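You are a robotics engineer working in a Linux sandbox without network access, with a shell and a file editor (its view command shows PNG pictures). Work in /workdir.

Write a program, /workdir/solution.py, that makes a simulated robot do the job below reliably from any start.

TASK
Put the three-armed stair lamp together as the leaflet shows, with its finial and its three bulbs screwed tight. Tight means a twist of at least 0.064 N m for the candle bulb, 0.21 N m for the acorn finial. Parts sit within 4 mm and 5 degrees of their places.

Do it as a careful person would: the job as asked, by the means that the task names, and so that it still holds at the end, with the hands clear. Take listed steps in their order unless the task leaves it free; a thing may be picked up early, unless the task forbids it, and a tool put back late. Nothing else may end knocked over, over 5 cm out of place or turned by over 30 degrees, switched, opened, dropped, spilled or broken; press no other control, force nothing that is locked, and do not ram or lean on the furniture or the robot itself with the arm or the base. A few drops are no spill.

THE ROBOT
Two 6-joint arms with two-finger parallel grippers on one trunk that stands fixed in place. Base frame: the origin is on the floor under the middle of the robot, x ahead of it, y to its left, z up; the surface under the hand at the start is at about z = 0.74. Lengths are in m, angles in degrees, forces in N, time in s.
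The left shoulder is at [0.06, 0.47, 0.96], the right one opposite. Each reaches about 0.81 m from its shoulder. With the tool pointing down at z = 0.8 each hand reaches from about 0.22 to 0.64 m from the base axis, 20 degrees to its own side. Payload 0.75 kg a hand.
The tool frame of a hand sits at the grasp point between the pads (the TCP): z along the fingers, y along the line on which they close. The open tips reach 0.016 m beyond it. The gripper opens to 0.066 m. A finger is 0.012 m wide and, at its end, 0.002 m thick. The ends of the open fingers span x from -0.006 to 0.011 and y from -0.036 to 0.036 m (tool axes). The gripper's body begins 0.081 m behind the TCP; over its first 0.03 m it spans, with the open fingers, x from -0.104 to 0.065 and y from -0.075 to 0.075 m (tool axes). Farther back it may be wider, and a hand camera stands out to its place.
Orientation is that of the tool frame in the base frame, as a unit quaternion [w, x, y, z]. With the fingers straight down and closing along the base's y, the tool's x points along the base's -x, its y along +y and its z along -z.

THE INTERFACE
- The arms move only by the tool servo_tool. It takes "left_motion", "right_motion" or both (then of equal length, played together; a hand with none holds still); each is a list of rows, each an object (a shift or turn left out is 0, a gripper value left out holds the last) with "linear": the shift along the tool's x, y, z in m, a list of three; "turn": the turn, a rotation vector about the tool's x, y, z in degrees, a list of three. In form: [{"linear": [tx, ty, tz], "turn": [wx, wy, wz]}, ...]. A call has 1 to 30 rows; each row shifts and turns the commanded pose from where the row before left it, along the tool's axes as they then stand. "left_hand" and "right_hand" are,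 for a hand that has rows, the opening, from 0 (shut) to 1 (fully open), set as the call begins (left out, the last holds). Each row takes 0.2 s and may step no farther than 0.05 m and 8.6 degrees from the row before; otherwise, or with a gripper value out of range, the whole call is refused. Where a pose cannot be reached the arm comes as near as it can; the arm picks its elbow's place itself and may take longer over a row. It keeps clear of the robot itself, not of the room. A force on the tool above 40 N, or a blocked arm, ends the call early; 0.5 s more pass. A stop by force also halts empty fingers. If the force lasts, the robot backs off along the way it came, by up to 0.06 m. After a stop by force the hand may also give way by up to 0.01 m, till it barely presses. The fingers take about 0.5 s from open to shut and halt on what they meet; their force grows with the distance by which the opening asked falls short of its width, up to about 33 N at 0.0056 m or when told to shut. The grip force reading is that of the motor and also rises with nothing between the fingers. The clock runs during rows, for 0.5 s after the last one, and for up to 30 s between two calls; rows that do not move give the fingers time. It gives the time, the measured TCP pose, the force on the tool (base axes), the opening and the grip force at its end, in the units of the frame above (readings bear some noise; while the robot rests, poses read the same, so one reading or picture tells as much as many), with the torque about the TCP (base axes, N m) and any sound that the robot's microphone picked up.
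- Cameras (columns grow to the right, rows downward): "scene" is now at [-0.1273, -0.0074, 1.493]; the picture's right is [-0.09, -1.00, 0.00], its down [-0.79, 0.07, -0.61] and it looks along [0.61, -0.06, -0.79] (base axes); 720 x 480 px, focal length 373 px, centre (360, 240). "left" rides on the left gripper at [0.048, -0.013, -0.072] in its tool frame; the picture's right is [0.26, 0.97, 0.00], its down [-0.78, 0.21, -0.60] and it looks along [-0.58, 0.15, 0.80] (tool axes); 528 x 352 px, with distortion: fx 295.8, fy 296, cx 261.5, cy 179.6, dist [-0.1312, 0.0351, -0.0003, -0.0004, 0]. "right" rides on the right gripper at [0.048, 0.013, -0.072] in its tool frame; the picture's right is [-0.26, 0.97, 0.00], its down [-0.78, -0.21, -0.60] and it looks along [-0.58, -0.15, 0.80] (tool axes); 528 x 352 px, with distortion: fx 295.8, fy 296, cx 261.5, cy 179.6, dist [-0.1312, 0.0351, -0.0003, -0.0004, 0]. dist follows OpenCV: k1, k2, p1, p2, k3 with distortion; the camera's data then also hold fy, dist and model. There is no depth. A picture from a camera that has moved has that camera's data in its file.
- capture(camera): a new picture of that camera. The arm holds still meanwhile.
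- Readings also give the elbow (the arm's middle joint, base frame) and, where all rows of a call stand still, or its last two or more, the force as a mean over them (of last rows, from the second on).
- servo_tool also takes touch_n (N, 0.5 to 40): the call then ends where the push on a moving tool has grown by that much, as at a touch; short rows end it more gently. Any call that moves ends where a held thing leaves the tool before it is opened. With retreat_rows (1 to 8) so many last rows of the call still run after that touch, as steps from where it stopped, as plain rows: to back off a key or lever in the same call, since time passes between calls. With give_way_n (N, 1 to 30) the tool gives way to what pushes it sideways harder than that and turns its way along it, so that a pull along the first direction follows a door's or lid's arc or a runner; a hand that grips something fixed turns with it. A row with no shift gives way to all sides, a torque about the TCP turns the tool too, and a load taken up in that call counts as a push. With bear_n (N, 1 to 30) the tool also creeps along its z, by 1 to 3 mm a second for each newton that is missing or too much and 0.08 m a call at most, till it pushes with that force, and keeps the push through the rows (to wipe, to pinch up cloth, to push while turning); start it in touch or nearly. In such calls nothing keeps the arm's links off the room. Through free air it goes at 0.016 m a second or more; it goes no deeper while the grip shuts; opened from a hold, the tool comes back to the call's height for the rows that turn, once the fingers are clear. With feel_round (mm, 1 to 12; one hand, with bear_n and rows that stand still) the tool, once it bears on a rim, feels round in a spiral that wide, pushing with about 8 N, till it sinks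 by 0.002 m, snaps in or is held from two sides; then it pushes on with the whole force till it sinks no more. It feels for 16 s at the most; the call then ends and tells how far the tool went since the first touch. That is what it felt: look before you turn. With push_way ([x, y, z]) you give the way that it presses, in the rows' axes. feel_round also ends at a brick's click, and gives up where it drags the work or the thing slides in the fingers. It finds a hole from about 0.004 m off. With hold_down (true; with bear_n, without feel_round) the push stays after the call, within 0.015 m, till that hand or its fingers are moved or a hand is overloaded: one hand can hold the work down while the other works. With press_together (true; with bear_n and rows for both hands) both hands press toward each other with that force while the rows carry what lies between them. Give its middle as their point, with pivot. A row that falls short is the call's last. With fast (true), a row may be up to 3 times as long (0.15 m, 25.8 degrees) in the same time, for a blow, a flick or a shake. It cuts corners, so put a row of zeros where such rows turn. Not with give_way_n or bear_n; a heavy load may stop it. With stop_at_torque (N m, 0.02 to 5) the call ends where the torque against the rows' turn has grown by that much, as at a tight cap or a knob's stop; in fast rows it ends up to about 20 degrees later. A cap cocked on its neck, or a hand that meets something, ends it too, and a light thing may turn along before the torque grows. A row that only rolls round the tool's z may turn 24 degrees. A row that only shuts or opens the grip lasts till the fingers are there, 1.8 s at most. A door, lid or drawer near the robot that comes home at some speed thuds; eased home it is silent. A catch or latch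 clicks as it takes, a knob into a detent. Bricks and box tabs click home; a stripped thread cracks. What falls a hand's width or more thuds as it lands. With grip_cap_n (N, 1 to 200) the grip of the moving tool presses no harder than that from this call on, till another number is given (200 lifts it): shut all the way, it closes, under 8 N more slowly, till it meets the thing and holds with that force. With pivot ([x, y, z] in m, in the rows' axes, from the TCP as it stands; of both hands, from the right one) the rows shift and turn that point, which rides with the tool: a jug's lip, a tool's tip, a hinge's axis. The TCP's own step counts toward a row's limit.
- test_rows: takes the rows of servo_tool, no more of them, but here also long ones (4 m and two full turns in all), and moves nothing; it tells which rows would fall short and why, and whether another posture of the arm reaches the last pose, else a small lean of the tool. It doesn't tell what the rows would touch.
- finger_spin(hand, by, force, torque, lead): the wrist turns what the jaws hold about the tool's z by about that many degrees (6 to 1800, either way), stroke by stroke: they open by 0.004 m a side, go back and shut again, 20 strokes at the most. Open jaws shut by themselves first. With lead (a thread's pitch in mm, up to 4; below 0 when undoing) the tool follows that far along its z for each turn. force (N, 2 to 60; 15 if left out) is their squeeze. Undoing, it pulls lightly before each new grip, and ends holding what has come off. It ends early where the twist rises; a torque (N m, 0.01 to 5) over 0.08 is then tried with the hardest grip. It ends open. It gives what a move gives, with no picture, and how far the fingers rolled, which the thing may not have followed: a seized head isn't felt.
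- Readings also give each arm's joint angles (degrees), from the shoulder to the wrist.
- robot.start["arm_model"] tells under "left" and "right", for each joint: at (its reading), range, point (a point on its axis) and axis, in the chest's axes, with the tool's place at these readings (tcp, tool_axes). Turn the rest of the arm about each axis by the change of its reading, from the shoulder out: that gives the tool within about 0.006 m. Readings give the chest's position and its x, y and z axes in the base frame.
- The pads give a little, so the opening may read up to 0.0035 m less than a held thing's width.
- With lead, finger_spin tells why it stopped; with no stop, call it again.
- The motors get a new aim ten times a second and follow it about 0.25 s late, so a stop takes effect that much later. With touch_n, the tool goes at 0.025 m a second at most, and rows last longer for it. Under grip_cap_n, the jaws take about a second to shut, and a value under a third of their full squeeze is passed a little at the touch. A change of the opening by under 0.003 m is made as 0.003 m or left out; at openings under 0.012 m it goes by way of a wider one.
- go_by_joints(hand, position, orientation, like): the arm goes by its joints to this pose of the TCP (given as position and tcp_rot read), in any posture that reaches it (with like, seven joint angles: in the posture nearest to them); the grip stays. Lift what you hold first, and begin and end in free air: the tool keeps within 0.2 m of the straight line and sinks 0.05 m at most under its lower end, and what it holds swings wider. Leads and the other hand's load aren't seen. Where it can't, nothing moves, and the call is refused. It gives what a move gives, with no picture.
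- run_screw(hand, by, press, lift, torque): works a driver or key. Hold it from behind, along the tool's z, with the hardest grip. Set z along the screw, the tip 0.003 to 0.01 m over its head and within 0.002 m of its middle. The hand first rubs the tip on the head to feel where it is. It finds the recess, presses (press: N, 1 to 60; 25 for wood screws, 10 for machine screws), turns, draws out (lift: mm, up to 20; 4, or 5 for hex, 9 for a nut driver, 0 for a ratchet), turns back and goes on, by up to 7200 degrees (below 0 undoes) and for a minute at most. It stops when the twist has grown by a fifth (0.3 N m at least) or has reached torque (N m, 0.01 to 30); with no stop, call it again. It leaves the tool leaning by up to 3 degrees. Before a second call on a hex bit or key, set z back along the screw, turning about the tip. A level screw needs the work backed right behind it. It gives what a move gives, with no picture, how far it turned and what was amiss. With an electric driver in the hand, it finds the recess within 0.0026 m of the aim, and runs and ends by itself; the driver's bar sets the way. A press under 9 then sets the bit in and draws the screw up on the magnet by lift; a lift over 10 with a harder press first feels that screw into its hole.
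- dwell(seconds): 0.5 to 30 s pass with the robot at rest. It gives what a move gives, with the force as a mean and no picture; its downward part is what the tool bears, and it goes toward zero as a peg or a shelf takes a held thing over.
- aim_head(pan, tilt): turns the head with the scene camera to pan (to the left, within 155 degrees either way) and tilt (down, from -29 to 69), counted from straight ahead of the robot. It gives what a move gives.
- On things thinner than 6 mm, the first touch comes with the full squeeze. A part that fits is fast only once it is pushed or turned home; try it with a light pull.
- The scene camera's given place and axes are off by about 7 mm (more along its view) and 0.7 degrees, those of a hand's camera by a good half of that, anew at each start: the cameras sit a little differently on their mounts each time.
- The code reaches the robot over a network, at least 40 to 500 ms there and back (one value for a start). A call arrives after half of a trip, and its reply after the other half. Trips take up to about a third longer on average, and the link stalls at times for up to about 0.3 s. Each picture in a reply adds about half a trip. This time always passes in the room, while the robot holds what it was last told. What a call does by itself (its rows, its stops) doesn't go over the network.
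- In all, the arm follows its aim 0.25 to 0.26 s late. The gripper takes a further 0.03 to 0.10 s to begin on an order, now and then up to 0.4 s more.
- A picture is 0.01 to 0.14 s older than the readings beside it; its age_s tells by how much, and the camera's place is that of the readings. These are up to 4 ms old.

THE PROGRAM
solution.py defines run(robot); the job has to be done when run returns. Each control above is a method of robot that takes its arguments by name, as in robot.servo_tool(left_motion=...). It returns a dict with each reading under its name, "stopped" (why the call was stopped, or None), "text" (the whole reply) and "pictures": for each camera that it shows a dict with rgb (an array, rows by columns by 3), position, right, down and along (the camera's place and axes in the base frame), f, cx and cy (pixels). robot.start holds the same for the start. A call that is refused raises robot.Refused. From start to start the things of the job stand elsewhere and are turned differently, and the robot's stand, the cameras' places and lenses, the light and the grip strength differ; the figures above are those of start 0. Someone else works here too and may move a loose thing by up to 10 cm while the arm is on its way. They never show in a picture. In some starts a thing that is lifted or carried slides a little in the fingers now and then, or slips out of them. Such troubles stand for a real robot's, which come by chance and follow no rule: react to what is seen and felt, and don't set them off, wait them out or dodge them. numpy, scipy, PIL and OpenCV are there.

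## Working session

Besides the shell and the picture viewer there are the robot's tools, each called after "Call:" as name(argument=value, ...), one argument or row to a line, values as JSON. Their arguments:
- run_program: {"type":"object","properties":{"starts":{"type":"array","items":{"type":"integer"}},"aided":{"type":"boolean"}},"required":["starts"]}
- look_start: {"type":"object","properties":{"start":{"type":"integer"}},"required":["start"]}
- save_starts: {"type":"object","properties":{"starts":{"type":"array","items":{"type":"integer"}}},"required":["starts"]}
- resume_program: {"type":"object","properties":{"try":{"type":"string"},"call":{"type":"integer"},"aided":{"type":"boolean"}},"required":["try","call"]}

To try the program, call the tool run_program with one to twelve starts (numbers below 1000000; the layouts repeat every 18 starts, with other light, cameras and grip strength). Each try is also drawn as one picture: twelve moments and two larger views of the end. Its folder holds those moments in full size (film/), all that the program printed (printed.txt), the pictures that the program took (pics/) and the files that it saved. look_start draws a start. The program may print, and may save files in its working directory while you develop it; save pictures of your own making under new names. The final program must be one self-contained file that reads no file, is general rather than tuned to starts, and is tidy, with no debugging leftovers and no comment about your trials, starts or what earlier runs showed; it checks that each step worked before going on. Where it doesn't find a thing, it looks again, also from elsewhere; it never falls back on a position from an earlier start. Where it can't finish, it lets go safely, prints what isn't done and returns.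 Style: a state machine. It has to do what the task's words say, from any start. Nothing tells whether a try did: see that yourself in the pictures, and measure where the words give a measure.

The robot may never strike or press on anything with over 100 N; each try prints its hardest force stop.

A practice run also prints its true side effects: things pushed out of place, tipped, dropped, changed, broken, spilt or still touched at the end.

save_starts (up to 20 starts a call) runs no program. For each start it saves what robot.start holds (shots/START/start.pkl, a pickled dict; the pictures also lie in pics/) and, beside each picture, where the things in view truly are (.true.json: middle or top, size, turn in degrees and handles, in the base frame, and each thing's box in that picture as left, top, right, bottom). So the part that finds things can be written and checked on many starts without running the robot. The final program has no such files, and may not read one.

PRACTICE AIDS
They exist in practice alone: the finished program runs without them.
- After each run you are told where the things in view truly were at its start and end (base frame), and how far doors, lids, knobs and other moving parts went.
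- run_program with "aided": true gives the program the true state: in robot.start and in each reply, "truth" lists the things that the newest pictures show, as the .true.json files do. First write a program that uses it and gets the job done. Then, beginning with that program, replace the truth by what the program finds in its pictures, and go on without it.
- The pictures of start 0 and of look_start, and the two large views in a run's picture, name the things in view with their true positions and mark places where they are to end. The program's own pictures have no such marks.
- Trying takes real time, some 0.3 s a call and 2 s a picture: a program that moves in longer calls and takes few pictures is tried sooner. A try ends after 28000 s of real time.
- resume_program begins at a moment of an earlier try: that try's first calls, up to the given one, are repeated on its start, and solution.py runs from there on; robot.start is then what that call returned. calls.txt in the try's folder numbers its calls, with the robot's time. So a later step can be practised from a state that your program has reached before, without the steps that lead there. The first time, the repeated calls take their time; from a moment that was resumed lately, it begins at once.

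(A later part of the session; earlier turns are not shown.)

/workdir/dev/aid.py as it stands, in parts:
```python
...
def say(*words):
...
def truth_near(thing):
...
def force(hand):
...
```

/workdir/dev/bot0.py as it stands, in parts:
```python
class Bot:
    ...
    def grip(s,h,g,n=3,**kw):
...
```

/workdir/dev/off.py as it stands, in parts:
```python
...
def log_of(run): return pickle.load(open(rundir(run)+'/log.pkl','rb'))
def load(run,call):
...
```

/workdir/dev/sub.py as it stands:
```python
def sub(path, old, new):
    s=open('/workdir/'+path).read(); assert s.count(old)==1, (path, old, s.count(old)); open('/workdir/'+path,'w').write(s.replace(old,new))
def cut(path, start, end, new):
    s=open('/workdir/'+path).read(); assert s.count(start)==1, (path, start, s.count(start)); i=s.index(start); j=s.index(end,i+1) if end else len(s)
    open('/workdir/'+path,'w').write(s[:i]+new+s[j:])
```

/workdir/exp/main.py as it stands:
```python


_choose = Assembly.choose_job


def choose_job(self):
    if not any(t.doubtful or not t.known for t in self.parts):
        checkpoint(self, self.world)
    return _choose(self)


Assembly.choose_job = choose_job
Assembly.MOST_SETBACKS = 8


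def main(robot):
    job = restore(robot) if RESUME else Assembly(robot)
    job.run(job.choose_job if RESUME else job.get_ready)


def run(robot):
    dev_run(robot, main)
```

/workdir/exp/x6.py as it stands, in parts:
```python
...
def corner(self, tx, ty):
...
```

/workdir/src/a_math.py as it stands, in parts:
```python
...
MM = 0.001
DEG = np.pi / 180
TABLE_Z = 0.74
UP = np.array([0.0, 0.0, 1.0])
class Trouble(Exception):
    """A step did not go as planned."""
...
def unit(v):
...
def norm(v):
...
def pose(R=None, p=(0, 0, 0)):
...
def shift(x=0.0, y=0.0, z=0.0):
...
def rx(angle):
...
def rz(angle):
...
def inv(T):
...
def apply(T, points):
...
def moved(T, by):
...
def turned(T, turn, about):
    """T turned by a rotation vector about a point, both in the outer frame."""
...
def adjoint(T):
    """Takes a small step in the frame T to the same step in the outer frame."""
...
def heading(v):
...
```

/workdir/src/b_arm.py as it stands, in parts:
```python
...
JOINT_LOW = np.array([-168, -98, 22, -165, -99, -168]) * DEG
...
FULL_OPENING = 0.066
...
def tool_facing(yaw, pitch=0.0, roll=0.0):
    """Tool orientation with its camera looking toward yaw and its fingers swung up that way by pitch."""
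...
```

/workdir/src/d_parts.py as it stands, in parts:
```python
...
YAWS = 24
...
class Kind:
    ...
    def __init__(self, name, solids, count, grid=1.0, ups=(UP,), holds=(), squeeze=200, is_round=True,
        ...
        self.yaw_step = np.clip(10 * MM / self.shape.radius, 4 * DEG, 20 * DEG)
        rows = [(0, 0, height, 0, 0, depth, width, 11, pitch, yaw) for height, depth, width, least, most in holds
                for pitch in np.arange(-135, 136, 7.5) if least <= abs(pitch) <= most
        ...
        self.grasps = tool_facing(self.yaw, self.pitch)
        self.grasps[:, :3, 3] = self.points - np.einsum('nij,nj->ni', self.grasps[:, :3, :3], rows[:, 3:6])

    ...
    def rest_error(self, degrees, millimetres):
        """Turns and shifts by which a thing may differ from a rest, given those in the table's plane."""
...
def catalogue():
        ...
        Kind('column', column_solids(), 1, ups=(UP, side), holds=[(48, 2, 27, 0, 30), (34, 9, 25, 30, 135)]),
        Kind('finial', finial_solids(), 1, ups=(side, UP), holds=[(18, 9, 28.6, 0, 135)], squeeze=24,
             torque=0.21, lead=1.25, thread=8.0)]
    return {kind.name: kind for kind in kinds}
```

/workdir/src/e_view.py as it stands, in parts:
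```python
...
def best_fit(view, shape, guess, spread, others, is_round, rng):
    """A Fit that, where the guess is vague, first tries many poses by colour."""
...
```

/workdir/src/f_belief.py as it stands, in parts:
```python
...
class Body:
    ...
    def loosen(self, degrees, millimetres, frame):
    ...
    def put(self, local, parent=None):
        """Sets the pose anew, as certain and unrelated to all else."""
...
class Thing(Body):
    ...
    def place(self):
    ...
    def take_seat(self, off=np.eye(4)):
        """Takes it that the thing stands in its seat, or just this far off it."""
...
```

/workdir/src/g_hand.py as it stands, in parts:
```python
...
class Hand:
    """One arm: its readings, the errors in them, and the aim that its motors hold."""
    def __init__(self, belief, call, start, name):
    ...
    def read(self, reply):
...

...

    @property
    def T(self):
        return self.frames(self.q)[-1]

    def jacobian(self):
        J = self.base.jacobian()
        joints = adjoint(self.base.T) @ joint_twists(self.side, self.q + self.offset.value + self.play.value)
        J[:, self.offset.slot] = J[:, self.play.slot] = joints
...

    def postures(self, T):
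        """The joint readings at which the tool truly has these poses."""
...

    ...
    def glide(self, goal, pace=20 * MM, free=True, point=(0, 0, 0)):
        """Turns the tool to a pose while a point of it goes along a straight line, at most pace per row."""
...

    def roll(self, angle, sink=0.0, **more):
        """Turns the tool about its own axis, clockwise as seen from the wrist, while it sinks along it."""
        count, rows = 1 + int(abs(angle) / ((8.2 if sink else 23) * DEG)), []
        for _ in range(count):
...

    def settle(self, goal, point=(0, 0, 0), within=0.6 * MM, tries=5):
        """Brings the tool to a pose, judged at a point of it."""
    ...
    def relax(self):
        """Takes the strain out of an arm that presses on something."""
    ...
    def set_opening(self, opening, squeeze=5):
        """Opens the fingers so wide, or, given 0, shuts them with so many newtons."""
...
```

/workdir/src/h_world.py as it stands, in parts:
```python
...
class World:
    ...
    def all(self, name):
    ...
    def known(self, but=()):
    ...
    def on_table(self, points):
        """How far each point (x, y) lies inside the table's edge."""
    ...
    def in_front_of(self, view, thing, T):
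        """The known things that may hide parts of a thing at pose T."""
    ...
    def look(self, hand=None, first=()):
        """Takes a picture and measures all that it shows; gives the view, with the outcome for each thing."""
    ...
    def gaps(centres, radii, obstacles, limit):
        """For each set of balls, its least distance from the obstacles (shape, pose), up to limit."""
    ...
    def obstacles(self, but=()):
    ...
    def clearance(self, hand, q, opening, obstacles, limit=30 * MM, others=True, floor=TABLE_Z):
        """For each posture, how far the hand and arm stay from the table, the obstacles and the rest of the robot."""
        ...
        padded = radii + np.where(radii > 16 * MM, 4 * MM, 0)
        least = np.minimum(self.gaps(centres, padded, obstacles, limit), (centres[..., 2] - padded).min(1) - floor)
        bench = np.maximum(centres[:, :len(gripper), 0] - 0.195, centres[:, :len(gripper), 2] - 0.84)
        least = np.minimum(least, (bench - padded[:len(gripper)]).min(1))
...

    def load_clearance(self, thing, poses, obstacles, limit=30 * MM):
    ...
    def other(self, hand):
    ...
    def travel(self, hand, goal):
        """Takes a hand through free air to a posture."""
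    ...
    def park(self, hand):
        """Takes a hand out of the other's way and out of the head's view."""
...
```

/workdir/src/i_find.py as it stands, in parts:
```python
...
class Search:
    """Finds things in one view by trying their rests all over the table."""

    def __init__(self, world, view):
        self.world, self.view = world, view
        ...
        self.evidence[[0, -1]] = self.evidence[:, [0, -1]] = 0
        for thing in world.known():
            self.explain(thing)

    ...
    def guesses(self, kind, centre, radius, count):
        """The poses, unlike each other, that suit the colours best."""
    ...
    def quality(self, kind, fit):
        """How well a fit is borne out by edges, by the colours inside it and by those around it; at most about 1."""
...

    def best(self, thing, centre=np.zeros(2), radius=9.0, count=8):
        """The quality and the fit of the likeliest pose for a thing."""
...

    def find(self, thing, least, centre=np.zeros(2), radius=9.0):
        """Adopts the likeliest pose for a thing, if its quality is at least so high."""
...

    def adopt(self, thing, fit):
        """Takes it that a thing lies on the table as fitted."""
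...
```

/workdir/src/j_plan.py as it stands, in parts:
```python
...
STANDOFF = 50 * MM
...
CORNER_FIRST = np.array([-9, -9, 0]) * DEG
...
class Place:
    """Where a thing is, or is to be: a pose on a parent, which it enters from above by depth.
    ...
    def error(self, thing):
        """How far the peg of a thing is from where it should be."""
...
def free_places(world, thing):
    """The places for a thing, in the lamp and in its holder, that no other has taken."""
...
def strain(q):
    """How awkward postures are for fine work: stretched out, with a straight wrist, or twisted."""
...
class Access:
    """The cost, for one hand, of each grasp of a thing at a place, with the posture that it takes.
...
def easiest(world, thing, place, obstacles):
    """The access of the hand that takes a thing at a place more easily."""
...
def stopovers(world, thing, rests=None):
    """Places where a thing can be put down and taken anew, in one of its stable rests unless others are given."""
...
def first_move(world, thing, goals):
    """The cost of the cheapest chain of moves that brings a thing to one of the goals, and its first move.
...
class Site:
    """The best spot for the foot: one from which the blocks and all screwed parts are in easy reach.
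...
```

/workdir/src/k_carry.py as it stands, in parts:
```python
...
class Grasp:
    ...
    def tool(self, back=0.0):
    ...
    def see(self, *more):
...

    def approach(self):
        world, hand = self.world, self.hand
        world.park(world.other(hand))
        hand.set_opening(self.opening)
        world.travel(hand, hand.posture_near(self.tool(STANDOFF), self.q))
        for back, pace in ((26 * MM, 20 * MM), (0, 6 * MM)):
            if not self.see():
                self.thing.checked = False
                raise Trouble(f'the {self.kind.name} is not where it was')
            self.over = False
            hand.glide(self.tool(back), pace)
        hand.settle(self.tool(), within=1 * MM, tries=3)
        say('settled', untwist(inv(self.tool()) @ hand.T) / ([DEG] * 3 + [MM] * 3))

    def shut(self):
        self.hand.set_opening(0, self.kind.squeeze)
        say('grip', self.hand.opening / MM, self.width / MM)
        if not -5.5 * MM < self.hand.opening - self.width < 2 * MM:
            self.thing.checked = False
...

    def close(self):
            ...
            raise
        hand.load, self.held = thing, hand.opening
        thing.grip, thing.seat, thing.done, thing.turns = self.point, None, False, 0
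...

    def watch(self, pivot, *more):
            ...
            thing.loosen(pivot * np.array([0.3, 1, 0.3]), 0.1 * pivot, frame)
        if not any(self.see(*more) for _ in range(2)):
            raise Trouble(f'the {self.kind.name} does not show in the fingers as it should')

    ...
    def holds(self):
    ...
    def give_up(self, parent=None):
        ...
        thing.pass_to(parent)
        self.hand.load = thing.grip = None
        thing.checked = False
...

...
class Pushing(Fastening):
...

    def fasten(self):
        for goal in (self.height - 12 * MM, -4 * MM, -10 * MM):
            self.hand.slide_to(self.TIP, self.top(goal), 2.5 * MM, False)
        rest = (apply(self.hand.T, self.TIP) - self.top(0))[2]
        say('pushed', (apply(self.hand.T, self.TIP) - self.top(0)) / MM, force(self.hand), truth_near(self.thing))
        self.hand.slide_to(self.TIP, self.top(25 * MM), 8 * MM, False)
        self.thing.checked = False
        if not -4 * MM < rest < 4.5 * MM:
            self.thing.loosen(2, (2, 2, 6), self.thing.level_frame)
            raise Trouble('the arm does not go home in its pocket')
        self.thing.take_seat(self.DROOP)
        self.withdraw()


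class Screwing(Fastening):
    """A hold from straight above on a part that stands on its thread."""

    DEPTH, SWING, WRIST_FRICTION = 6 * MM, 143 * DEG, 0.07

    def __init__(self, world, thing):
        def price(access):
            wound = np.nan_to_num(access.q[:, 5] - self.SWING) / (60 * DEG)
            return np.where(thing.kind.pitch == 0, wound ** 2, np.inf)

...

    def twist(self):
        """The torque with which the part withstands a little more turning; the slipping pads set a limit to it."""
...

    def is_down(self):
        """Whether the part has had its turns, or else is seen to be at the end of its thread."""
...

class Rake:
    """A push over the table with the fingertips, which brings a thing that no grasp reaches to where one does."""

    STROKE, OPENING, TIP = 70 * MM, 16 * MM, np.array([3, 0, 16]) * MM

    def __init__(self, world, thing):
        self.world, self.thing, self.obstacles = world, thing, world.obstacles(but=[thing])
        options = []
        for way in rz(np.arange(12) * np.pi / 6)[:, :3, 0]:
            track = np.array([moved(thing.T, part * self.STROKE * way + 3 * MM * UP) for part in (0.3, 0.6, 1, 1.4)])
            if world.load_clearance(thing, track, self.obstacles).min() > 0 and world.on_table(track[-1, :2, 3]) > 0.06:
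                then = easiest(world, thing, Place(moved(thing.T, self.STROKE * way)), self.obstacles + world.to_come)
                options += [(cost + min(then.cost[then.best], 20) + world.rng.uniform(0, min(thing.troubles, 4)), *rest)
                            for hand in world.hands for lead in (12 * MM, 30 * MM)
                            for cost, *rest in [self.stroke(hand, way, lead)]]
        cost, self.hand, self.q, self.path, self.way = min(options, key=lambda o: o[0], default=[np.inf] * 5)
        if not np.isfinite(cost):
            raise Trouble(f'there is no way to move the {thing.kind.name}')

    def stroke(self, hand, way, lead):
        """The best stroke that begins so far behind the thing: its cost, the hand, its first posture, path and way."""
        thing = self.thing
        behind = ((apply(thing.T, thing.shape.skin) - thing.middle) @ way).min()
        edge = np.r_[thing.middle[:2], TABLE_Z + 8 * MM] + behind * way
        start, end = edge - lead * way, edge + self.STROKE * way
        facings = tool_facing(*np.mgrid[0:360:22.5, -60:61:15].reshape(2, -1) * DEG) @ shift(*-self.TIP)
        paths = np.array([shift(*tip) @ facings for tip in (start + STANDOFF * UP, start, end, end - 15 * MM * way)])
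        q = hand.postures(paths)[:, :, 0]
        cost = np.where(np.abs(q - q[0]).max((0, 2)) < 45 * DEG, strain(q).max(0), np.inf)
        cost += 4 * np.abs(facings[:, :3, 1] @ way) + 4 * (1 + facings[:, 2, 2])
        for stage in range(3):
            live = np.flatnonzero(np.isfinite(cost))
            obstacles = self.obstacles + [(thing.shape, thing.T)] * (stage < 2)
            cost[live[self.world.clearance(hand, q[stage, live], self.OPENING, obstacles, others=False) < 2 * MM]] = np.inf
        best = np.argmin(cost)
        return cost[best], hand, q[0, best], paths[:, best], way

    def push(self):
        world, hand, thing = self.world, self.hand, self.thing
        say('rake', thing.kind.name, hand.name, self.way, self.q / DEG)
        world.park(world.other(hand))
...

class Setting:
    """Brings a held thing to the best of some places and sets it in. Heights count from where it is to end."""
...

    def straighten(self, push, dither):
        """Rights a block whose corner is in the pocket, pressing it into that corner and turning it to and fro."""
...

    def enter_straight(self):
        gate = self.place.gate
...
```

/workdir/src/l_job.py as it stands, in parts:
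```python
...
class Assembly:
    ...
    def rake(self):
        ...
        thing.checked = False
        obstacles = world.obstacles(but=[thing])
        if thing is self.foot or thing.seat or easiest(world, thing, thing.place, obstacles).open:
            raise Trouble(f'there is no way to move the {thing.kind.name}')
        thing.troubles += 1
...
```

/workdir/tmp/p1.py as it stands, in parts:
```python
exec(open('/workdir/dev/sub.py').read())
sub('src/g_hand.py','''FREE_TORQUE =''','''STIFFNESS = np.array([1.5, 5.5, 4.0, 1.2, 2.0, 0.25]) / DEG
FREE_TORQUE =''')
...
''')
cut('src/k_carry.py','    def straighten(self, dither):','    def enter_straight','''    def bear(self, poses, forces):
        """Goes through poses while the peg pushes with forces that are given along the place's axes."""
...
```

```bash
cd /workdir
cat > tmp/p2.py <<'E'
exec(open('/workdir/dev/sub.py').read())
# entry
cut('src/k_carry.py','    def straighten(self, push, dither):','    def enter_straight','''    def draw_into_corner(self):
        """Pushes the dipped corner toward both walls, then toward each in turn, so that it does not stick on one."""
        parts = np.linspace(0.25, 1, 4)
        self.bear([self.tool(self.height, (1 - part) * self.off) for part in parts],
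                  [(-2 * part, 2 * part, -3.5) for part in parts])
        shares = np.tile([1, 1, 0.5, 0, 0, 0.5], 2)
        self.bear([self.tool(self.height, self.off)] * len(shares),
                  [(-5.5 * share, 5.5 * (1 - share), -3.5) for share in shares])

    def straighten(self, dither):
        """Rights a block whose corner is in the pocket, pressing it into that corner and turning it to and fro."""
        first, height, aside, poses, forces = self.tilt, self.height, self.off, [], []
        for k in range(1, 19):
            self.tilt = max(1 - k / 12, 0) * first + dither * np.sin(k * np.pi / 3) * (k > 6) * UP
            poses.append(self.tool(height - np.interp(k, (0, 6, 18), (0, 1, 5)) * MM, aside))
            sideways = np.interp(k, (0, 12, 18), (3.5, 2.5, 0))
            forces.append((-sideways, sideways, -np.interp(k, (0, 18), (3.5, 6))))
        self.bear(poses, forces)

    def enter_corner_first(self, attempt):
        """A square block finds its pocket tilted: one corner dips in and is drawn into the pocket's corner."""
        depth, inside = self.place.depth, np.array([3, -3]) * MM
        self.tilt = CORNER_FIRST * (1, 0.8)[attempt % 2]
        self.hover(depth + 3 * MM, inside, 1.5 * MM)
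        self.press(depth - 3.5 * MM, inside)
        self.draw_into_corner()
        self.straighten(min(attempt, 1.5) * DEG)
        return self.height < depth - 4 * MM

''')
# B
sub('src/k_carry.py','''        if not any(self.see(*more) for _ in range(2)):
''','''        if not (self.see(*more) or (thing.held_firmly and self.holds()) or self.see(*more)):
''')
sub('src/k_carry.py','''        say('grip', self.hand.opening / MM, self.width / MM)
''','''        self.held = self.hand.opening
        say('grip', self.hand.opening / MM, self.width / MM)
''')
sub('src/k_carry.py',"hand.load, self.held = thing, hand.opening","hand.load = thing")
# A
cut('src/k_carry.py','    def twist(self):','    def is_down','''    def turn(self, angle, sink, torque, pace):
        """Turns the held part; tells whether that was ended by a twist of this size."""
        hand, thing, start = self.hand, self.thing, self.hand.q[5]
        try:
            hand.roll(angle, sink, pace, stop_at_torque=torque)
        except Trouble as stop:
            say('stop', stop, (start - hand.q[5]) / DEG, hand.twist)
            if not self.holds():
                raise
            return True
        finally:
            thing.turns = max(thing.turns + (start - hand.q[5]) / (2 * np.pi), 0)
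        return False

    def stroke(self, way):
        """Sets the open hand anew and turns the part in (1) or out (-1).

        Tells whether it met a stop, and whether it then withstood more than the twist that is asked for.
        """
        hand, thing, kind = self.hand, self.thing, self.kind
        hand.roll(hand.aim[5] - way * self.SWING)
        self.facing = hand.T
        self.see(self.seat.parent)
        hand.settle(self.tool(), within=1 * MM, tries=3)
        say('start', (inv(self.tool()) @ hand.T)[:3, 3] / MM, self.seat.error(thing) / MM, hand.q / DEG)
        self.shut()
        turns = way * self.SWING / np.pi
        stopped = tight = self.turn(turns * 2 * np.pi, (turns * kind.lead + 0.7) * MM, self.STIFF, 8.2 * DEG)
        if stopped and way > 0:
            hand.relax()
            room = hand.q[5] - JOINT_LOW[5] + 5 * DEG
            tight = self.turn(min(room, 40 * DEG), 0.3 * MM, max(1.15 * kind.torque, self.STIFF), 3 * DEG)
        say('stroke', thing.turns, stopped, tight, hand.twist, force(hand), truth_near(thing))
        hand.set_opening(self.opening)
        thing.take_seat(shift(z=self.thread_left(thing)))
        return stopped, tight

''')
cut('src/k_carry.py','''    def fasten(self):
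        """Turns until''','class Rake','''    def fasten(self):
        """Turns until the part is down and tight, or keeps slipping there in the hardest grip.

        Where it binds on the way, it is turned back a stroke.
        """
        stops = 0
        for _ in range(20):
            if self.thing.spins_idly:
                break
            stopped, tight = self.stroke(1)
            stops = stops + 1 if stopped else 0
            if tight or stops >= 4:
                if self.is_down():
                    self.thing.turns = self.kind.thread / (self.kind.lead * MM)
                    self.thing.take_seat()
                    return self.withdraw()
                stops = 0
                self.stroke(-1)
        raise Trouble(f'the {self.kind.name} does not take its thread')


''')
sub('src/k_carry.py','DEPTH, SWING, WRIST_FRICTION = 6 * MM, 143 * DEG, 0.07','DEPTH, SWING, STIFF = 6 * MM, 143 * DEG, 0.1')
sub('src/g_hand.py','''    def roll(self, angle, sink=0.0, **more):''','''    def roll(self, angle, sink=0.0, pace=23 * DEG, **more):''')
sub('src/g_hand.py','''1 + int(abs(angle) / ((8.2 if sink else 23) * DEG)), []''','''1 + int(abs(angle) / pace), []''')
sub('src/d_parts.py','''holds=[(18, 9, 28.6, 0, 135)], squeeze=24,
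             torque''','''holds=[(18, 9, 28.6, 0, 135)],
             torque''')
# D
cut('src/d_parts.py',"        rows = [(0, 0, height","        self.grasps[:, :3, 3] =",'''        rows = [(0, 0, height, 0, 0, depth, width, 11, pitch, yaw, 0) for height, depth, width, least, most in holds
                for pitch in np.arange(-135, 136, 7.5) if least <= abs(pitch) <= most
                for yaw in np.arange(YAWS) * 360 / YAWS]
        if name == 'arm':
            rows += [(-88.1, skew / 6, -34.5, 3.2, 0, 14, 15.6, leeway, pitch, 180 * (pitch > 0), -skew)
                     for leeway, skew in ((11, 0), (5, 0), (6, 6), (6, -6))
                     for pitch in (5, 10, 15, 20, 25, -25, -30, -35)]
        rows = np.reshape(rows, (-1, 11)) * np.r_[[MM] * 8, [DEG] * 3]
        self.points, self.width, self.leeway, self.pitch, self.yaw, self.skew = rows[:, :3], *rows[:, 6:].T
        self.opening = np.minimum(self.width + 2 * self.leeway, FULL_OPENING)
        self.grasps = rx(self.skew) @ tool_facing(self.yaw, self.pitch)
''')
sub('src/h_world.py','''        least = np.minimum(self.gaps(centres, padded, obstacles, limit), (centres[..., 2] - padded).min(1) - floor)
''','''        lowest = (centres[..., 2] - 2 * padded + radii).min(1)
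        least = np.minimum(self.gaps(centres, padded, obstacles, limit), lowest - floor)
''')
# C
cut('src/i_find.py','    def best(self, thing','    def find(','''    def fit(self, thing, T):
        """The quality and the fit for a thing that rests near a pose."""
        kind, world, into, J = thing.kind, self.world, adjoint(inv(T)), self.view.camera.jacobian()
        root = into @ adjoint(shift(*apply(T, kind.shape.centre))) * kind.rest_error(kind.yaw_step / DEG / 2, 3)
        spread = root @ root.T + into @ J @ world.belief.P @ J.T @ into.T
        others = world.in_front_of(self.view, thing, T)
        fit = best_fit(self.view, kind.shape, T, spread, others, kind.is_round, world.rng)
        return self.quality(kind, fit), fit

    def best(self, thing, centre=np.zeros(2), radius=9.0, count=8):
        """The quality and the fit of the likeliest pose for a thing."""
        kind, world = thing.kind, self.world
        likely = [T for T in [thing.T] + [place.T for place in free_places(world, thing)]
                  if norm(T[:2, 3] - centre[:2]) < radius and T[2, 3] > TABLE_Z - 5 * MM]
        mirages = [spot for name, spot in world.mirages if name == kind.name and self.view.camera is world.eye]
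        fits = [self.fit(thing, T) for T in self.guesses(kind, centre, radius, count) + likely
                if all(norm(apply(T, kind.shape.centre) - spot) > 0.025 for spot in mirages)]
        return max(fits, key=lambda pair: pair[0], default=(0.0, None))

    def revise(self, thing):
        """Adopts another way of lying for a thing if this view clearly speaks for it; tells whether it did."""
        kept, (quality, fit) = self.fit(thing, thing.T)[0], self.best(thing, thing.middle, 0.04, 5)
        say('revise', thing.kind.name, kept, quality, fit and fit.T[:3, 2] @ thing.T[:3, 2])
        if quality < max(kept + 0.08, 0.55) or fit.T[:3, 2] @ thing.T[:3, 2] > 0.9:
            return False
        self.adopt(thing, fit)
        return True

''')
sub('src/i_find.py','''    def __init__(self, world, view):''','''    def __init__(self, world, view, but=()):''')
sub('src/i_find.py','''for thing in world.known():
            self.explain''','''for thing in world.known(but):
            self.explain''')
cut('src/k_carry.py','''        for back, pace in ((26''','''        hand.settle(self.tool(), within=1 * MM, tries=3)
        say('settled''','''        for back, pace in ((26 * MM, 20 * MM), (0, 6 * MM)):
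            view = world.look(hand, [thing])
            if back and thing.may_lie_otherwise and Search(world, view, [thing]).revise(thing):
                raise Trouble(f'the {self.kind.name} lies otherwise than it seemed')
            if not view.outcome.get(thing):
                thing.checked = False
                raise Trouble(f'the {self.kind.name} is not where it was')
            self.over = False
            hand.glide(self.tool(back), pace)
''')
sub('src/k_carry.py','''    def approach(self):
        world, hand = self.world, self.hand
''','''    def approach(self):
        world, hand, thing = self.world, self.hand, self.thing
''')
sub('src/f_belief.py','''    @property
    def doubtful''','''    @property
    def may_lie_otherwise(self):
        """Whether it is a small part on the table, whose ends and rests look alike from some sides."""
        return self.seat is None and self.kind.name in ('finial', 'column', 'bulb')

    @property
    def doubtful''')
E
python3 tmp/p2.py; grep -n "^def " src/a_math.py | head -40; sed -n '/^def r[xyz]/,/^$/p' src/a_math.py | head -30
```

```text
25:def unit(v):
30:def norm(v):
34:def wrap(angle):
38:def exp(turn):
42:def log(R):
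46:def pose(R=None, p=(0, 0, 0)):
54:def shift(x=0.0, y=0.0, z=0.0):
58:def spin(axis, angle):
67:def rx(angle):
71:def ry(angle):
75:def rz(angle):
79:def inv(T):
87:def apply(T, points):
94:def moved(T, by):
98:def turned(T, turn, about):
104:def swing(a, b):
113:def along(direction, origin=(0, 0, 0)):
118:def twist(x):
123:def untwist(T):
127:def adjoint(T):
135:def blend(A, B, part):
140:def gap(A, B):
145:def lean(T):
149:def heading(v):
153:def nearest_rotation(M):
158:def from_reading(position, quaternion):
162:def from_picture(picture):
def rx(angle):
    return spin(0, angle)

def ry(angle):
    return spin(1, angle)

def rz(angle):
    return spin(2, angle)
```

```bash
cd /workdir && cat > tmp/p3.py <<'E'
exec(open('/workdir/dev/sub.py').read())
sub('src/d_parts.py','(-88.1, skew / 6, -34.5, 3.2, 0, 14, 15.6, leeway, pitch, 180 * (pitch > 0), -skew)','(-88.1, 0, -34.5, 3.2, 0, 14, 15.6, leeway, pitch, 180 * (pitch > 0), skew)')
sub('src/k_carry.py','np.nan_to_num(access.q[:, 5] - self.SWING)','np.nan_to_num(access.hand.side * access.q[:, 5] - self.SWING)')
sub('src/k_carry.py','hand.roll(hand.aim[5] - way * self.SWING)','hand.roll(hand.unrolled - way * self.SWING)')
sub('src/k_carry.py','hand, thing, start = self.hand, self.thing, self.hand.q[5]','hand, thing, start = self.hand, self.thing, self.hand.unrolled')
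sub('src/k_carry.py',"say('stop', stop, (start - hand.q[5]) / DEG","say('stop', stop, (start - hand.unrolled) / DEG")
sub('src/k_carry.py','max(thing.turns + (start - hand.q[5]) /','max(thing.turns + (start - hand.unrolled) /')
sub('src/k_carry.py','''            room = hand.q[5] - JOINT_LOW[5] + 5 * DEG
            tight = self.turn(min(room, 40 * DEG), 0.3 * MM,''','''            tight = self.turn(30 * DEG, 0.3 * MM,''')
sub('src/g_hand.py','''    def roll(self, angle''','''    @property
    def unrolled(self):
        """The clockwise roll that takes the last joint to the middle of its range."""
        return self.side * self.aim[5]

    def roll(self, angle''')
E
python3 tmp/p3.py; ./build.sh exp/main.py; cat dev/virtall.sh; cat dev/virt.py | head -80; python3 dev/lg.py 022_start65 135 150 | cut -c1-200; python3 tmp/lay.py 11
```

```text
cd /workdir; (python3 dev/virt.py 0 1 2 3 4 5 6 7 8 > tmp/v1.txt 2>&1 & python3 dev/virt.py 9 10 11 12 13 14 15 16 17 > tmp/v2.txt 2>&1; wait); cat tmp/v1.txt tmp/v2.txt | sed -E 's/ (sha|cov|col)[lr]-?[0-9]+:[0-3]\+[0-3]( |$)/ /g; s/ (sha|cov|col)[lr]-?[0-9]+:[0-3]\+[0-3]( |$)/ /g; s/ (arm|bul|fin)[lr]-?[0-9]+:[0-3]\+[0-3] / . /g;s/ (arm|bul|fin)[lr]-?[0-9]+:[0-3]\+[0-3] / . /g; s/:[0-3]\+[0-3]>/>/g' | cut -c1-420
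# virt.py N...: plans a whole job on a saved start by teleporting things (no simulator)
exec(open('/workdir/dev/off.py').read())
import json,os
catalogue=lambda: KINDS
_say=say
def say(*a): pass
def world_of(n):
    class R:
        class Refused(Exception): pass
        start=pickle.load(open(f'/workdir/shots/{n}/start.pkl','rb'))
        def capture(s,camera): return dict(pictures={camera:s.start['pictures'][camera]})
    job=Assembly(R()); w=job.world
    v=w.picture(); w.mask_robot(v); w.find_table(v)
    cache=f'/workdir/tmp/lay_{n}.pkl'
    if not os.path.exists(cache):
        tr=json.load(open(f'/workdir/shots/{n}/pics/000_scene.true.json')); tr=tr['things'] if isinstance(tr,dict) else tr
        s=Search(w,v); out=[]
        for t in w.things:
            x=next((x for x in tr if NAMES.get(x['name'])==t.kind.name),None)
            if x is None: out.append(None); continue
            tr.remove(x); c=np.array(x['centre']); k=t.kind.name; yaw=x['yaw']*DEG+(np.pi/2 if k in('foot','leaflet') else 0)
            T=rz(yaw)@(t.kind.rests[0] if k!='arm' else ry(x['tilt']*DEG*(x['tilt']<5)))
            if x['tilt']>20:
                q,fit=s.best(t,c,0.03 if k!='arm' else 0.07)
                if q>0.3 and (k!='arm' or abs(lean(fit.T)/DEG-x['tilt'])<15): T=fit.T if k=='arm' else rz(heading(fit.T[:3,2])-heading(t.kind.rests[0][:3,2]))@t.kind.rests[0]
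                elif k=='arm': T=rz(yaw)@rx(x['tilt']*DEG); print('guess arm')
                else: print('guess',k)
            P=t.shape.point; mid=(P.min(0)+P.max(0))/2
            T=moved(T,c-apply(T,mid))
            if k!='arm': T=moved(T,(TABLE_Z-apply(T,P)[:,2].min())*UP)
            out.append(T); t.put(T); t.known=True; s.explain(t)
        pickle.dump(out,open(cache,'wb'))
    for t,T in zip(w.things,pickle.load(open(cache,'rb'))):
        t.known=t.checked=T is not None
        if t.known: t.put(T)
    for t in job.parts:
        if t.known: find_seat(w,t)
    for h in w.hands: h.q=PARKED.copy()
    job.parts=[t for t in job.parts if t.known]
    w.things=[t for t in w.things if t.known]
    return job
def play(n):
    job=world_of(n); w=job.world; out=[]; t0=time.time()
    for _ in range(45):
        try:
            st=job.choose_job()
            if st==job.make_room: out.append('ROOM'); st=st()
            if st==job.rake:
                t=job.thing
                if easiest(w,t,t.place,w.obstacles(but=[t])).open: raise Trouble('no chain '+t.kind.name)
                r=Rake(w,t); out.append(f'RAKE {t.kind.name} {(t.middle*1000).round()} {r.hand.name} {r.way.round(1)}'); t.put(moved(t.T,r.STROKE*r.way)); t.troubles+=1; continue
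        except Trouble as e:
            out.append(f'\n  !!{e} {(job.thing.middle*1000).round()} z-head {heading(job.thing.T[:3,2])/DEG:.0f}'); t=job.thing; t.checked=True
            g=job.goals(t)
            if not g: break
            t.put(g[0].local,g[0].parent); find_seat(w,t); continue
        t=job.thing
        if st==job.fasten:
            try:
                if t.kind.torque or t.kind.name=='arm': (Screwing if t.kind.torque else Pushing)(w,t)
            except Trouble as e: out.append(f'!!{e}')
            t.done=True
        elif st==job.take:
            m=job.move; p=m.target.place; k=t.kind
            s=f"{k.name[:3]}{m.hand.name[0]}{k.pitch[m.grasp]/DEG:.0f}{'n'*int(k.leeway[m.grasp]<.008)}:{m.source.cost[m.grasp]:.0f}+{m.cost-m.source.cost[m.grasp]:.0f}"
            if not p.in_lamp: s+=f'>({p.T[0,3]*100:.0f},{p.T[1,3]*100:.0f})' if p.parent is None else '>H'
            out.append(s); t.put(p.local,p.parent); job.slides+=t is job.foot; find_seat(w,t)
        else: break
    print(n,' '.join(out),f'{time.time()-t0:.0f}s',flush=True)
if __name__=='__main__':
    for n in map(int,sys.argv[1:]): play(n)
138 released True None 86.74 [([0.312, -0.287, 0.753], 128.0, 86, [0.733, 0.773])]
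139 STATE choose_job
139 site [340. 120.] cost 16.66 False ['bulb']
139 STATE make_room
139 STATE rake
139 TROUBLE there is no way to move the bulb
139 STATE recover
140 STATE choose_job
140 STATE inspect
144 find bulb 12 1.08 [ 738.82 -261.26  752.55]
144 STATE choose_job
144 site [340. 120.] cost 16.66 False ['bulb']
144 STATE make_room
144 STATE rake
144 TROUBLE there is no way to move the bulb
144 STATE recover
145 STATE choose_job
145 STATE inspect
147 find bulb 12 1.1 [ 738.37 -261.    751.88]
147 STATE choose_job
147 site [340. 120.] cost 16.65 False ['bulb']
147 STATE make_room
147 STATE rake
147 TROUBLE there is no way to move the bulb
147 STATE recover
148 STATE choose_job
148 STATE inspect
150 find bulb 12 1.08 [ 739.67 -261.62  752.18]
150 STATE choose_job
150 site [340. 120.] cost 16.66 False ['bulb']
150 STATE make_room
150 STATE rake
150 TROUBLE there is no way to move the bulb
150 STATE recover
11 foot(41,9); arm(50,47,t47); shade(36,-8); arm(51,32); shade(55,-22); arm(50,24); shade(35,-42); cover(35,27); column(29,9); bulb(48,-2,t86); bulb(46,-7,t86); bulb(74,-26,t86); finial(36,-20,t90); bulb holder(44,-25); arm holder(50,32)
```

```bash
cd /workdir && ls runs/022_start65/ckpt*; cat > tmp/t1.py <<'E'
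exec(open('/workdir/dev/off.py').read())
job=load('022_start65',139); w=job.world; t=w.things[12]
for x in w.things: print(x.kind.name,(x.middle*1000).round(),end='; ')
print(heading(t.T[:3,2])/DEG)
h=w.hands[1]; print('off',h.offset.value/DEG)
for obs in ([],w.obstacles(but=[t])):
    a=Access(w,h,t,t.place,obs); o=np.argsort(a.cost)[:5]; print([(round(a.cost[i],1),round(t.kind.pitch[i]/DEG),round(t.kind.yaw[i]/DEG)) for i in o], a.q[o[0]]/DEG)
site=Site(w,4); w.reserved,w.to_come=site.room,site.lamp
print(first_move(w,t,stopovers(w,t)))
try: r=Rake(w,t); print(r.way,r.q/DEG)
except Trouble as e: print(e)
E
python3 tmp/t1.py
```

```text
runs/022_start65/ckpt_109.pkl
runs/022_start65/ckpt_139.pkl
runs/022_start65/ckpt_144.pkl
runs/022_start65/ckpt_147.pkl
runs/022_start65/ckpt_150.pkl
runs/022_start65/ckpt_153.pkl
runs/022_start65/ckpt_156.pkl
runs/022_start65/ckpt_159.pkl
runs/022_start65/ckpt_162.pkl
runs/022_start65/ckpt_52.pkl
runs/022_start65/ckpt_80.pkl
leaflet [693.  60. 872.]; arm holder [503. 320. 757.]; bulb holder [ 443. -250.  750.]; foot [416.  90. 834.]; shade [ 558. -215.  780.]; shade [361. -81. 780.]; shade [ 352. -421.  780.]; arm [509. 320. 784.]; arm [496. 469. 762.]; arm [507. 239. 784.]; cover [330. 415. 754.]; bulb [ 314. -289.  753.]; bulb [ 739. -261.  753.]; bulb [462. -69. 753.]; column [ 540. -109.  770.]; finial [ 358. -202.  754.]; -130.18786407529012
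off [ 2.02  0.22 -0.08 -6.17 -1.3  -0.33]
[(np.float64(inf), -135, 0), (np.float64(inf), -135, 15), (np.float64(inf), -135, 30), (np.float64(inf), -135, 45), (np.float64(inf), -135, 60)] [20.18   nan   nan   nan   nan   nan]
[(np.float64(inf), -135, 0), (np.float64(inf), -135, 15), (np.float64(inf), -135, 30), (np.float64(inf), -135, 45), (np.float64(inf), -135, 60)] [20.18   nan   nan   nan   nan   nan]
(inf, None)
there is no way to move the bulb
```

```bash
cd /workdir && cat > tmp/p4.py <<'E'
exec(open('/workdir/dev/sub.py').read())
cut('src/k_carry.py','class Rake:','class Setting:','''class Rake:
    """Brings a thing that no grasp suits to where one does: it is pinched askew, or pushed, over the table."""

    STROKE, NARROW, TIP = 70 * MM, 16 * MM, np.array([3, 0, 16]) * MM

    def __init__(self, world, thing):
        self.world, self.thing, self.obstacles = world, thing, world.obstacles(but=[thing])
        options = []
        for way in rz(np.arange(12) * np.pi / 6)[:, :3, 0]:
            track = np.array([moved(thing.T, part * self.STROKE * way + 3 * MM * UP) for part in (0.3, 0.6, 1, 1.4)])
            if world.load_clearance(thing, track, self.obstacles).min() > 0 and world.on_table(track[-1, :2, 3]) > 0.06:
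                then = easiest(world, thing, Place(moved(thing.T, self.STROKE * way)), self.obstacles + world.to_come)
                options += [(cost + min(then.cost[then.best], 20) + world.rng.uniform(0, min(thing.troubles, 4)), *rest)
                            for hand in world.hands for lead in (0, 12 * MM, 30 * MM)
                            for cost, *rest in [self.stroke(hand, way, lead)]]
        cost, self.hand, self.q, self.path, self.opening = min(options, key=lambda o: o[0], default=[np.inf] * 5)
        if not np.isfinite(cost):
            raise Trouble(f'there is no way to move the {thing.kind.name}')

    def stroke(self, hand, way, lead):
        """The best stroke that begins so far behind the thing, or astride it.

        Gives its cost, the hand, its first posture, its path and the opening.
        """
        thing, opening = self.thing, self.NARROW if lead else FULL_OPENING
        behind = ((apply(thing.T, thing.shape.skin) - thing.middle) @ way).min()
        edge = thing.middle + behind * way if lead else apply(thing.T, thing.kind.points[0])
        edge[2] = TABLE_Z + 8 * MM
        start, end = edge - lead * way, edge + self.STROKE * way
        tips = (start + STANDOFF * UP, start, end, end - min(lead, 15 * MM) * way + STANDOFF * UP)
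        facings = tool_facing(*np.mgrid[0:360:11.25, -60:61:7.5].reshape(2, -1) * DEG) @ shift(*-self.TIP)
        paths = np.array([shift(*tip) @ facings for tip in tips])
        q = hand.postures(paths)[:, :, 0]
        cost = np.where(np.abs(q - q[0]).max((0, 2)) < 45 * DEG, strain(q).max(0), np.inf)
        cost += 4 * np.abs(facings[:, :3, 1] @ way) + 4 * (1 + facings[:, 2, 2]) + 4 * (lead > 0)
        for stage in range(3):
            live = np.flatnonzero(np.isfinite(cost))
            obstacles = self.obstacles + [(thing.shape, thing.T)] * (stage < 2)
            room = self.world.clearance(hand, q[stage, live], opening, obstacles, 8 * MM, others=False)
            cost[live] += np.where(room > 2 * MM, (8 * MM - room) / (3 * MM), np.inf)
        best = np.argmin(cost)
        return cost[best], hand, q[0, best], paths[:, best], opening

    def push(self):
        world, hand, thing = self.world, self.hand, self.thing
        _, start, end, away = self.path
        say('rake', thing.kind.name, hand.name, self.opening / MM, (end - start)[:3, 3] / MM, self.q / DEG)
        world.park(world.other(hand))
        hand.set_opening(self.opening)
        world.travel(hand, self.q)
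        world.look(hand, [thing])
        hand.glide(start, 6 * MM)
        hand.settle(start, self.TIP, 1.5 * MM, 2)
        thing.checked = False
        thing.put(moved(thing.T, self.STROKE * unit((end - start)[:3, 3])))
        thing.loosen(10, 10, thing.level_frame)
        if self.opening > self.NARROW:
            hand.set_opening(0)
        hand.glide(end, 4 * MM, free=False)
        hand.set_opening(self.opening)
        hand.glide(away, 6 * MM, free=False)


''')
sub('src/l_job.py','''        obstacles = world.obstacles(but=[thing])
        if thing is self.foot or thing.seat or easiest(world, thing, thing.place, obstacles).open:
''','''        if thing is self.foot or thing.seat:
''')
sub('dev/virt.py',"""                if easiest(w,t,t.place,w.obstacles(but=[t])).open: raise Trouble('no chain '+t.kind.name)
""","")
sub('dev/virt.py',"""{r.hand.name} {r.way.round(1)}'); t.put(moved(t.T,r.STROKE*r.way))""","""{r.hand.name} {r.opening}'); t.put(moved(t.T,r.STROKE*unit((r.path[2]-r.path[1])[:3,3])))""")
sub('tmp/t1.py','print(r.way,r.q/DEG)','print(r.opening,(r.path[2]-r.path[1])[:3,3],r.q/DEG, r.path[1][:3,2])')
E
python3 tmp/p4.py; cat >> tmp/t1.py <<'E'
T0=t.T.copy()
for d in (0,0.02):
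  for a in range(0,180,20):
    t.put(moved(turned(T0,a*DEG*UP,apply(T0,t.shape.centre)),(d,0,0))); t0=time.time()
    e=easiest(w,t,t.place,w.obstacles(but=[t]))
    try: r=Rake(w,t); s=(r.opening,(r.path[2]-r.path[1])[:3,3],r.q/DEG)
    except Trouble as x: s=x
    print(d,round(heading(t.T[:3,2])/DEG-17),e.cost.min().round(1),s,round(time.time()-t0,1))
E
python3 tmp/t1.py | tail -20
```

```text
(inf, None)
0.066 [-0.06 -0.03  0.  ] [ 10.34  58.84  53.9   39.48  29.55 134.98] [ 0.59  0.39 -0.71]
0 -147 inf (0.066, array([-0.06, -0.03,  0.  ]), array([ 10.34,  58.84,  53.9 ,  39.48,  29.55, 134.98])) 0.3
0 -127 inf (0.066, array([-0.06, -0.03,  0.  ]), array([ 10.36,  58.79,  54.01,  39.51,  29.5 , 134.94])) 0.3
0 -107 inf (0.066, array([-0.06, -0.03,  0.  ]), array([ 10.53,  59.31,  52.08,  37.96,  30.6 , -43.22])) 0.2
0 -87 inf (0.016, array([ 0.04, -0.07,  0.  ]), array([18.28, 54.99, 60.8 , 11.36, 20.49, -5.95])) 0.2
0 -67 inf (0.066, array([ 0.  , -0.07,  0.  ]), array([ 19.35,  59.17,  52.3 , -25.26,  30.53,  44.03])) 0.2
0 -47 inf (0.066, array([-0.04, -0.06,  0.  ]), array([ 19.34,  59.1 ,  52.43, -25.3 ,  30.46,  44.08])) 0.3
0 -27 inf (0.066, array([-0.06, -0.03,  0.  ]), array([ 10.32,  58.5 ,  54.61,  39.87,  29.26, 134.52])) 0.3
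0 -7 1.7 (0.066, array([-0.06, -0.03,  0.  ]), array([ 10.3 ,  58.48,  54.64,  39.91,  29.26, 134.46])) 0.3
0 13 4.8 (0.066, array([-0.06, -0.03,  0.  ]), array([ 10.27,  58.49,  54.62,  39.93,  29.28, 134.43])) 0.3
0.02 -147 inf there is no way to move the bulb 0.2
0.02 -127 inf there is no way to move the bulb 0.2
0.02 -107 inf there is no way to move the bulb 0.2
0.02 -87 inf there is no way to move the bulb 0.2
0.02 -67 inf there is no way to move the bulb 0.2
0.02 -47 inf there is no way to move the bulb 0.3
0.02 -27 inf there is no way to move the bulb 0.3
0.02 -7 inf there is no way to move the bulb 0.3
0.02 13 inf there is no way to move the bulb 0.3
```

```bash
cd /workdir && cat > tmp/t2.py <<'E'
exec(open('/workdir/dev/off.py').read())
job=load('022_start65',139); w=job.world; t=w.things[12]; h=w.hands[1]
print([j['range'] for j in log_of('022_start65')['start']['arm_model']['right']['joints']] if 'joints' in log_of('022_start65')['start']['arm_model']['right'] else log_of('022_start65')['start']['arm_model']['right'])
print(w.on_table(np.array([[0.74,-0.26],[0.76,-.26],[0.78,-.26]])))
for r in (0.68,0.70,0.72,0.74,0.76):
    p=np.array([0.06+r,-0.47,TABLE_Z+0.008])
    print(r,[ (a,(h.postures(shift(*p)@tool_facing(0,a*DEG)@shift(z=-0.016))[0]/DEG).round()[[1,2,4]].tolist()) for a in (22,30,37,45,52,60)])
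E
python3 tmp/t2.py | cut -c1-700
```

```text
{'at': [50.78, 10.65, 0.0, 78.85, 0.15, 91.75, 50.52], 'range': [[-175.0, 175.0], [-104.0, 70.0], [0.0, 0.0], [2.0, 178.0], [-175.0, 175.0], [-105.0, 126.0], [-175.0, 175.0]], 'point': [[0.06, -0.47, -0.0481], [0.06, -0.47, 0.0], [0.06, -0.47, 0.0], [0.132, -0.3817, 0.2838], [0.2585, -0.2268, 0.2856], [0.3217, -0.1493, 0.2865], [0.3201, -0.1509, 0.1818]], 'axis': [[0.0, 0.0, 1.0], [-0.7747, 0.6323, 0.0], [0.0, 0.0, 0.0], [-0.7747, 0.6323, 0.0], [0.6323, 0.7747, 0.0089], [-0.7747, 0.6323, 0.0026], [-0.0158, -0.0152, -0.9998]], 'slides': [False, False, False, False, False, False, False], 'tcp': [0.3186, -0.1523, 0.0868], 'tool_axes': [[-0.9999, -0.0038, 0.0151], [-0.004, 0.9999, -0.0151], [-0.
[0.3 0.3 0.3]
0.68 [(22, [72.0, 27.0, 60.0]), (30, [63.0, 49.0, 40.0]), (37, [59.0, 60.0, 26.0]), (45, [57.0, 69.0, 11.0]), (52, [57.0, 74.0, 4.0]), (60, [58.0, 78.0, 17.0])]
0.7 [(22, [nan, nan, nan]), (30, [70.0, 35.0, 47.0]), (37, [64.0, 50.0, 31.0]), (45, [61.0, 60.0, 15.0]), (52, [60.0, 67.0, 3.0]), (60, [61.0, 71.0, 13.0])]
0.72 [(22, [nan, nan, nan]), (30, [nan, nan, nan]), (37, [71.0, 36.0, 38.0]), (45, [66.0, 50.0, 21.0]), (52, [64.0, 58.0, 7.0]), (60, [64.0, 64.0, 9.0])]
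0.74 [(22, [nan, nan, nan]), (30, [nan, nan, nan]), (37, [nan, nan, nan]), (45, [72.0, 37.0, 28.0]), (52, [69.0, 47.0, 13.0]), (60, [68.0, 54.0, 4.0])]
0.76 [(22, [nan, nan, nan]), (30, [nan, nan, nan]), (37, [nan, nan, nan]), (45, [nan, nan, nan]), (52, [76.0, 32.0, 21.0]), (60, [74.0, 43.0, 5.0])]
```

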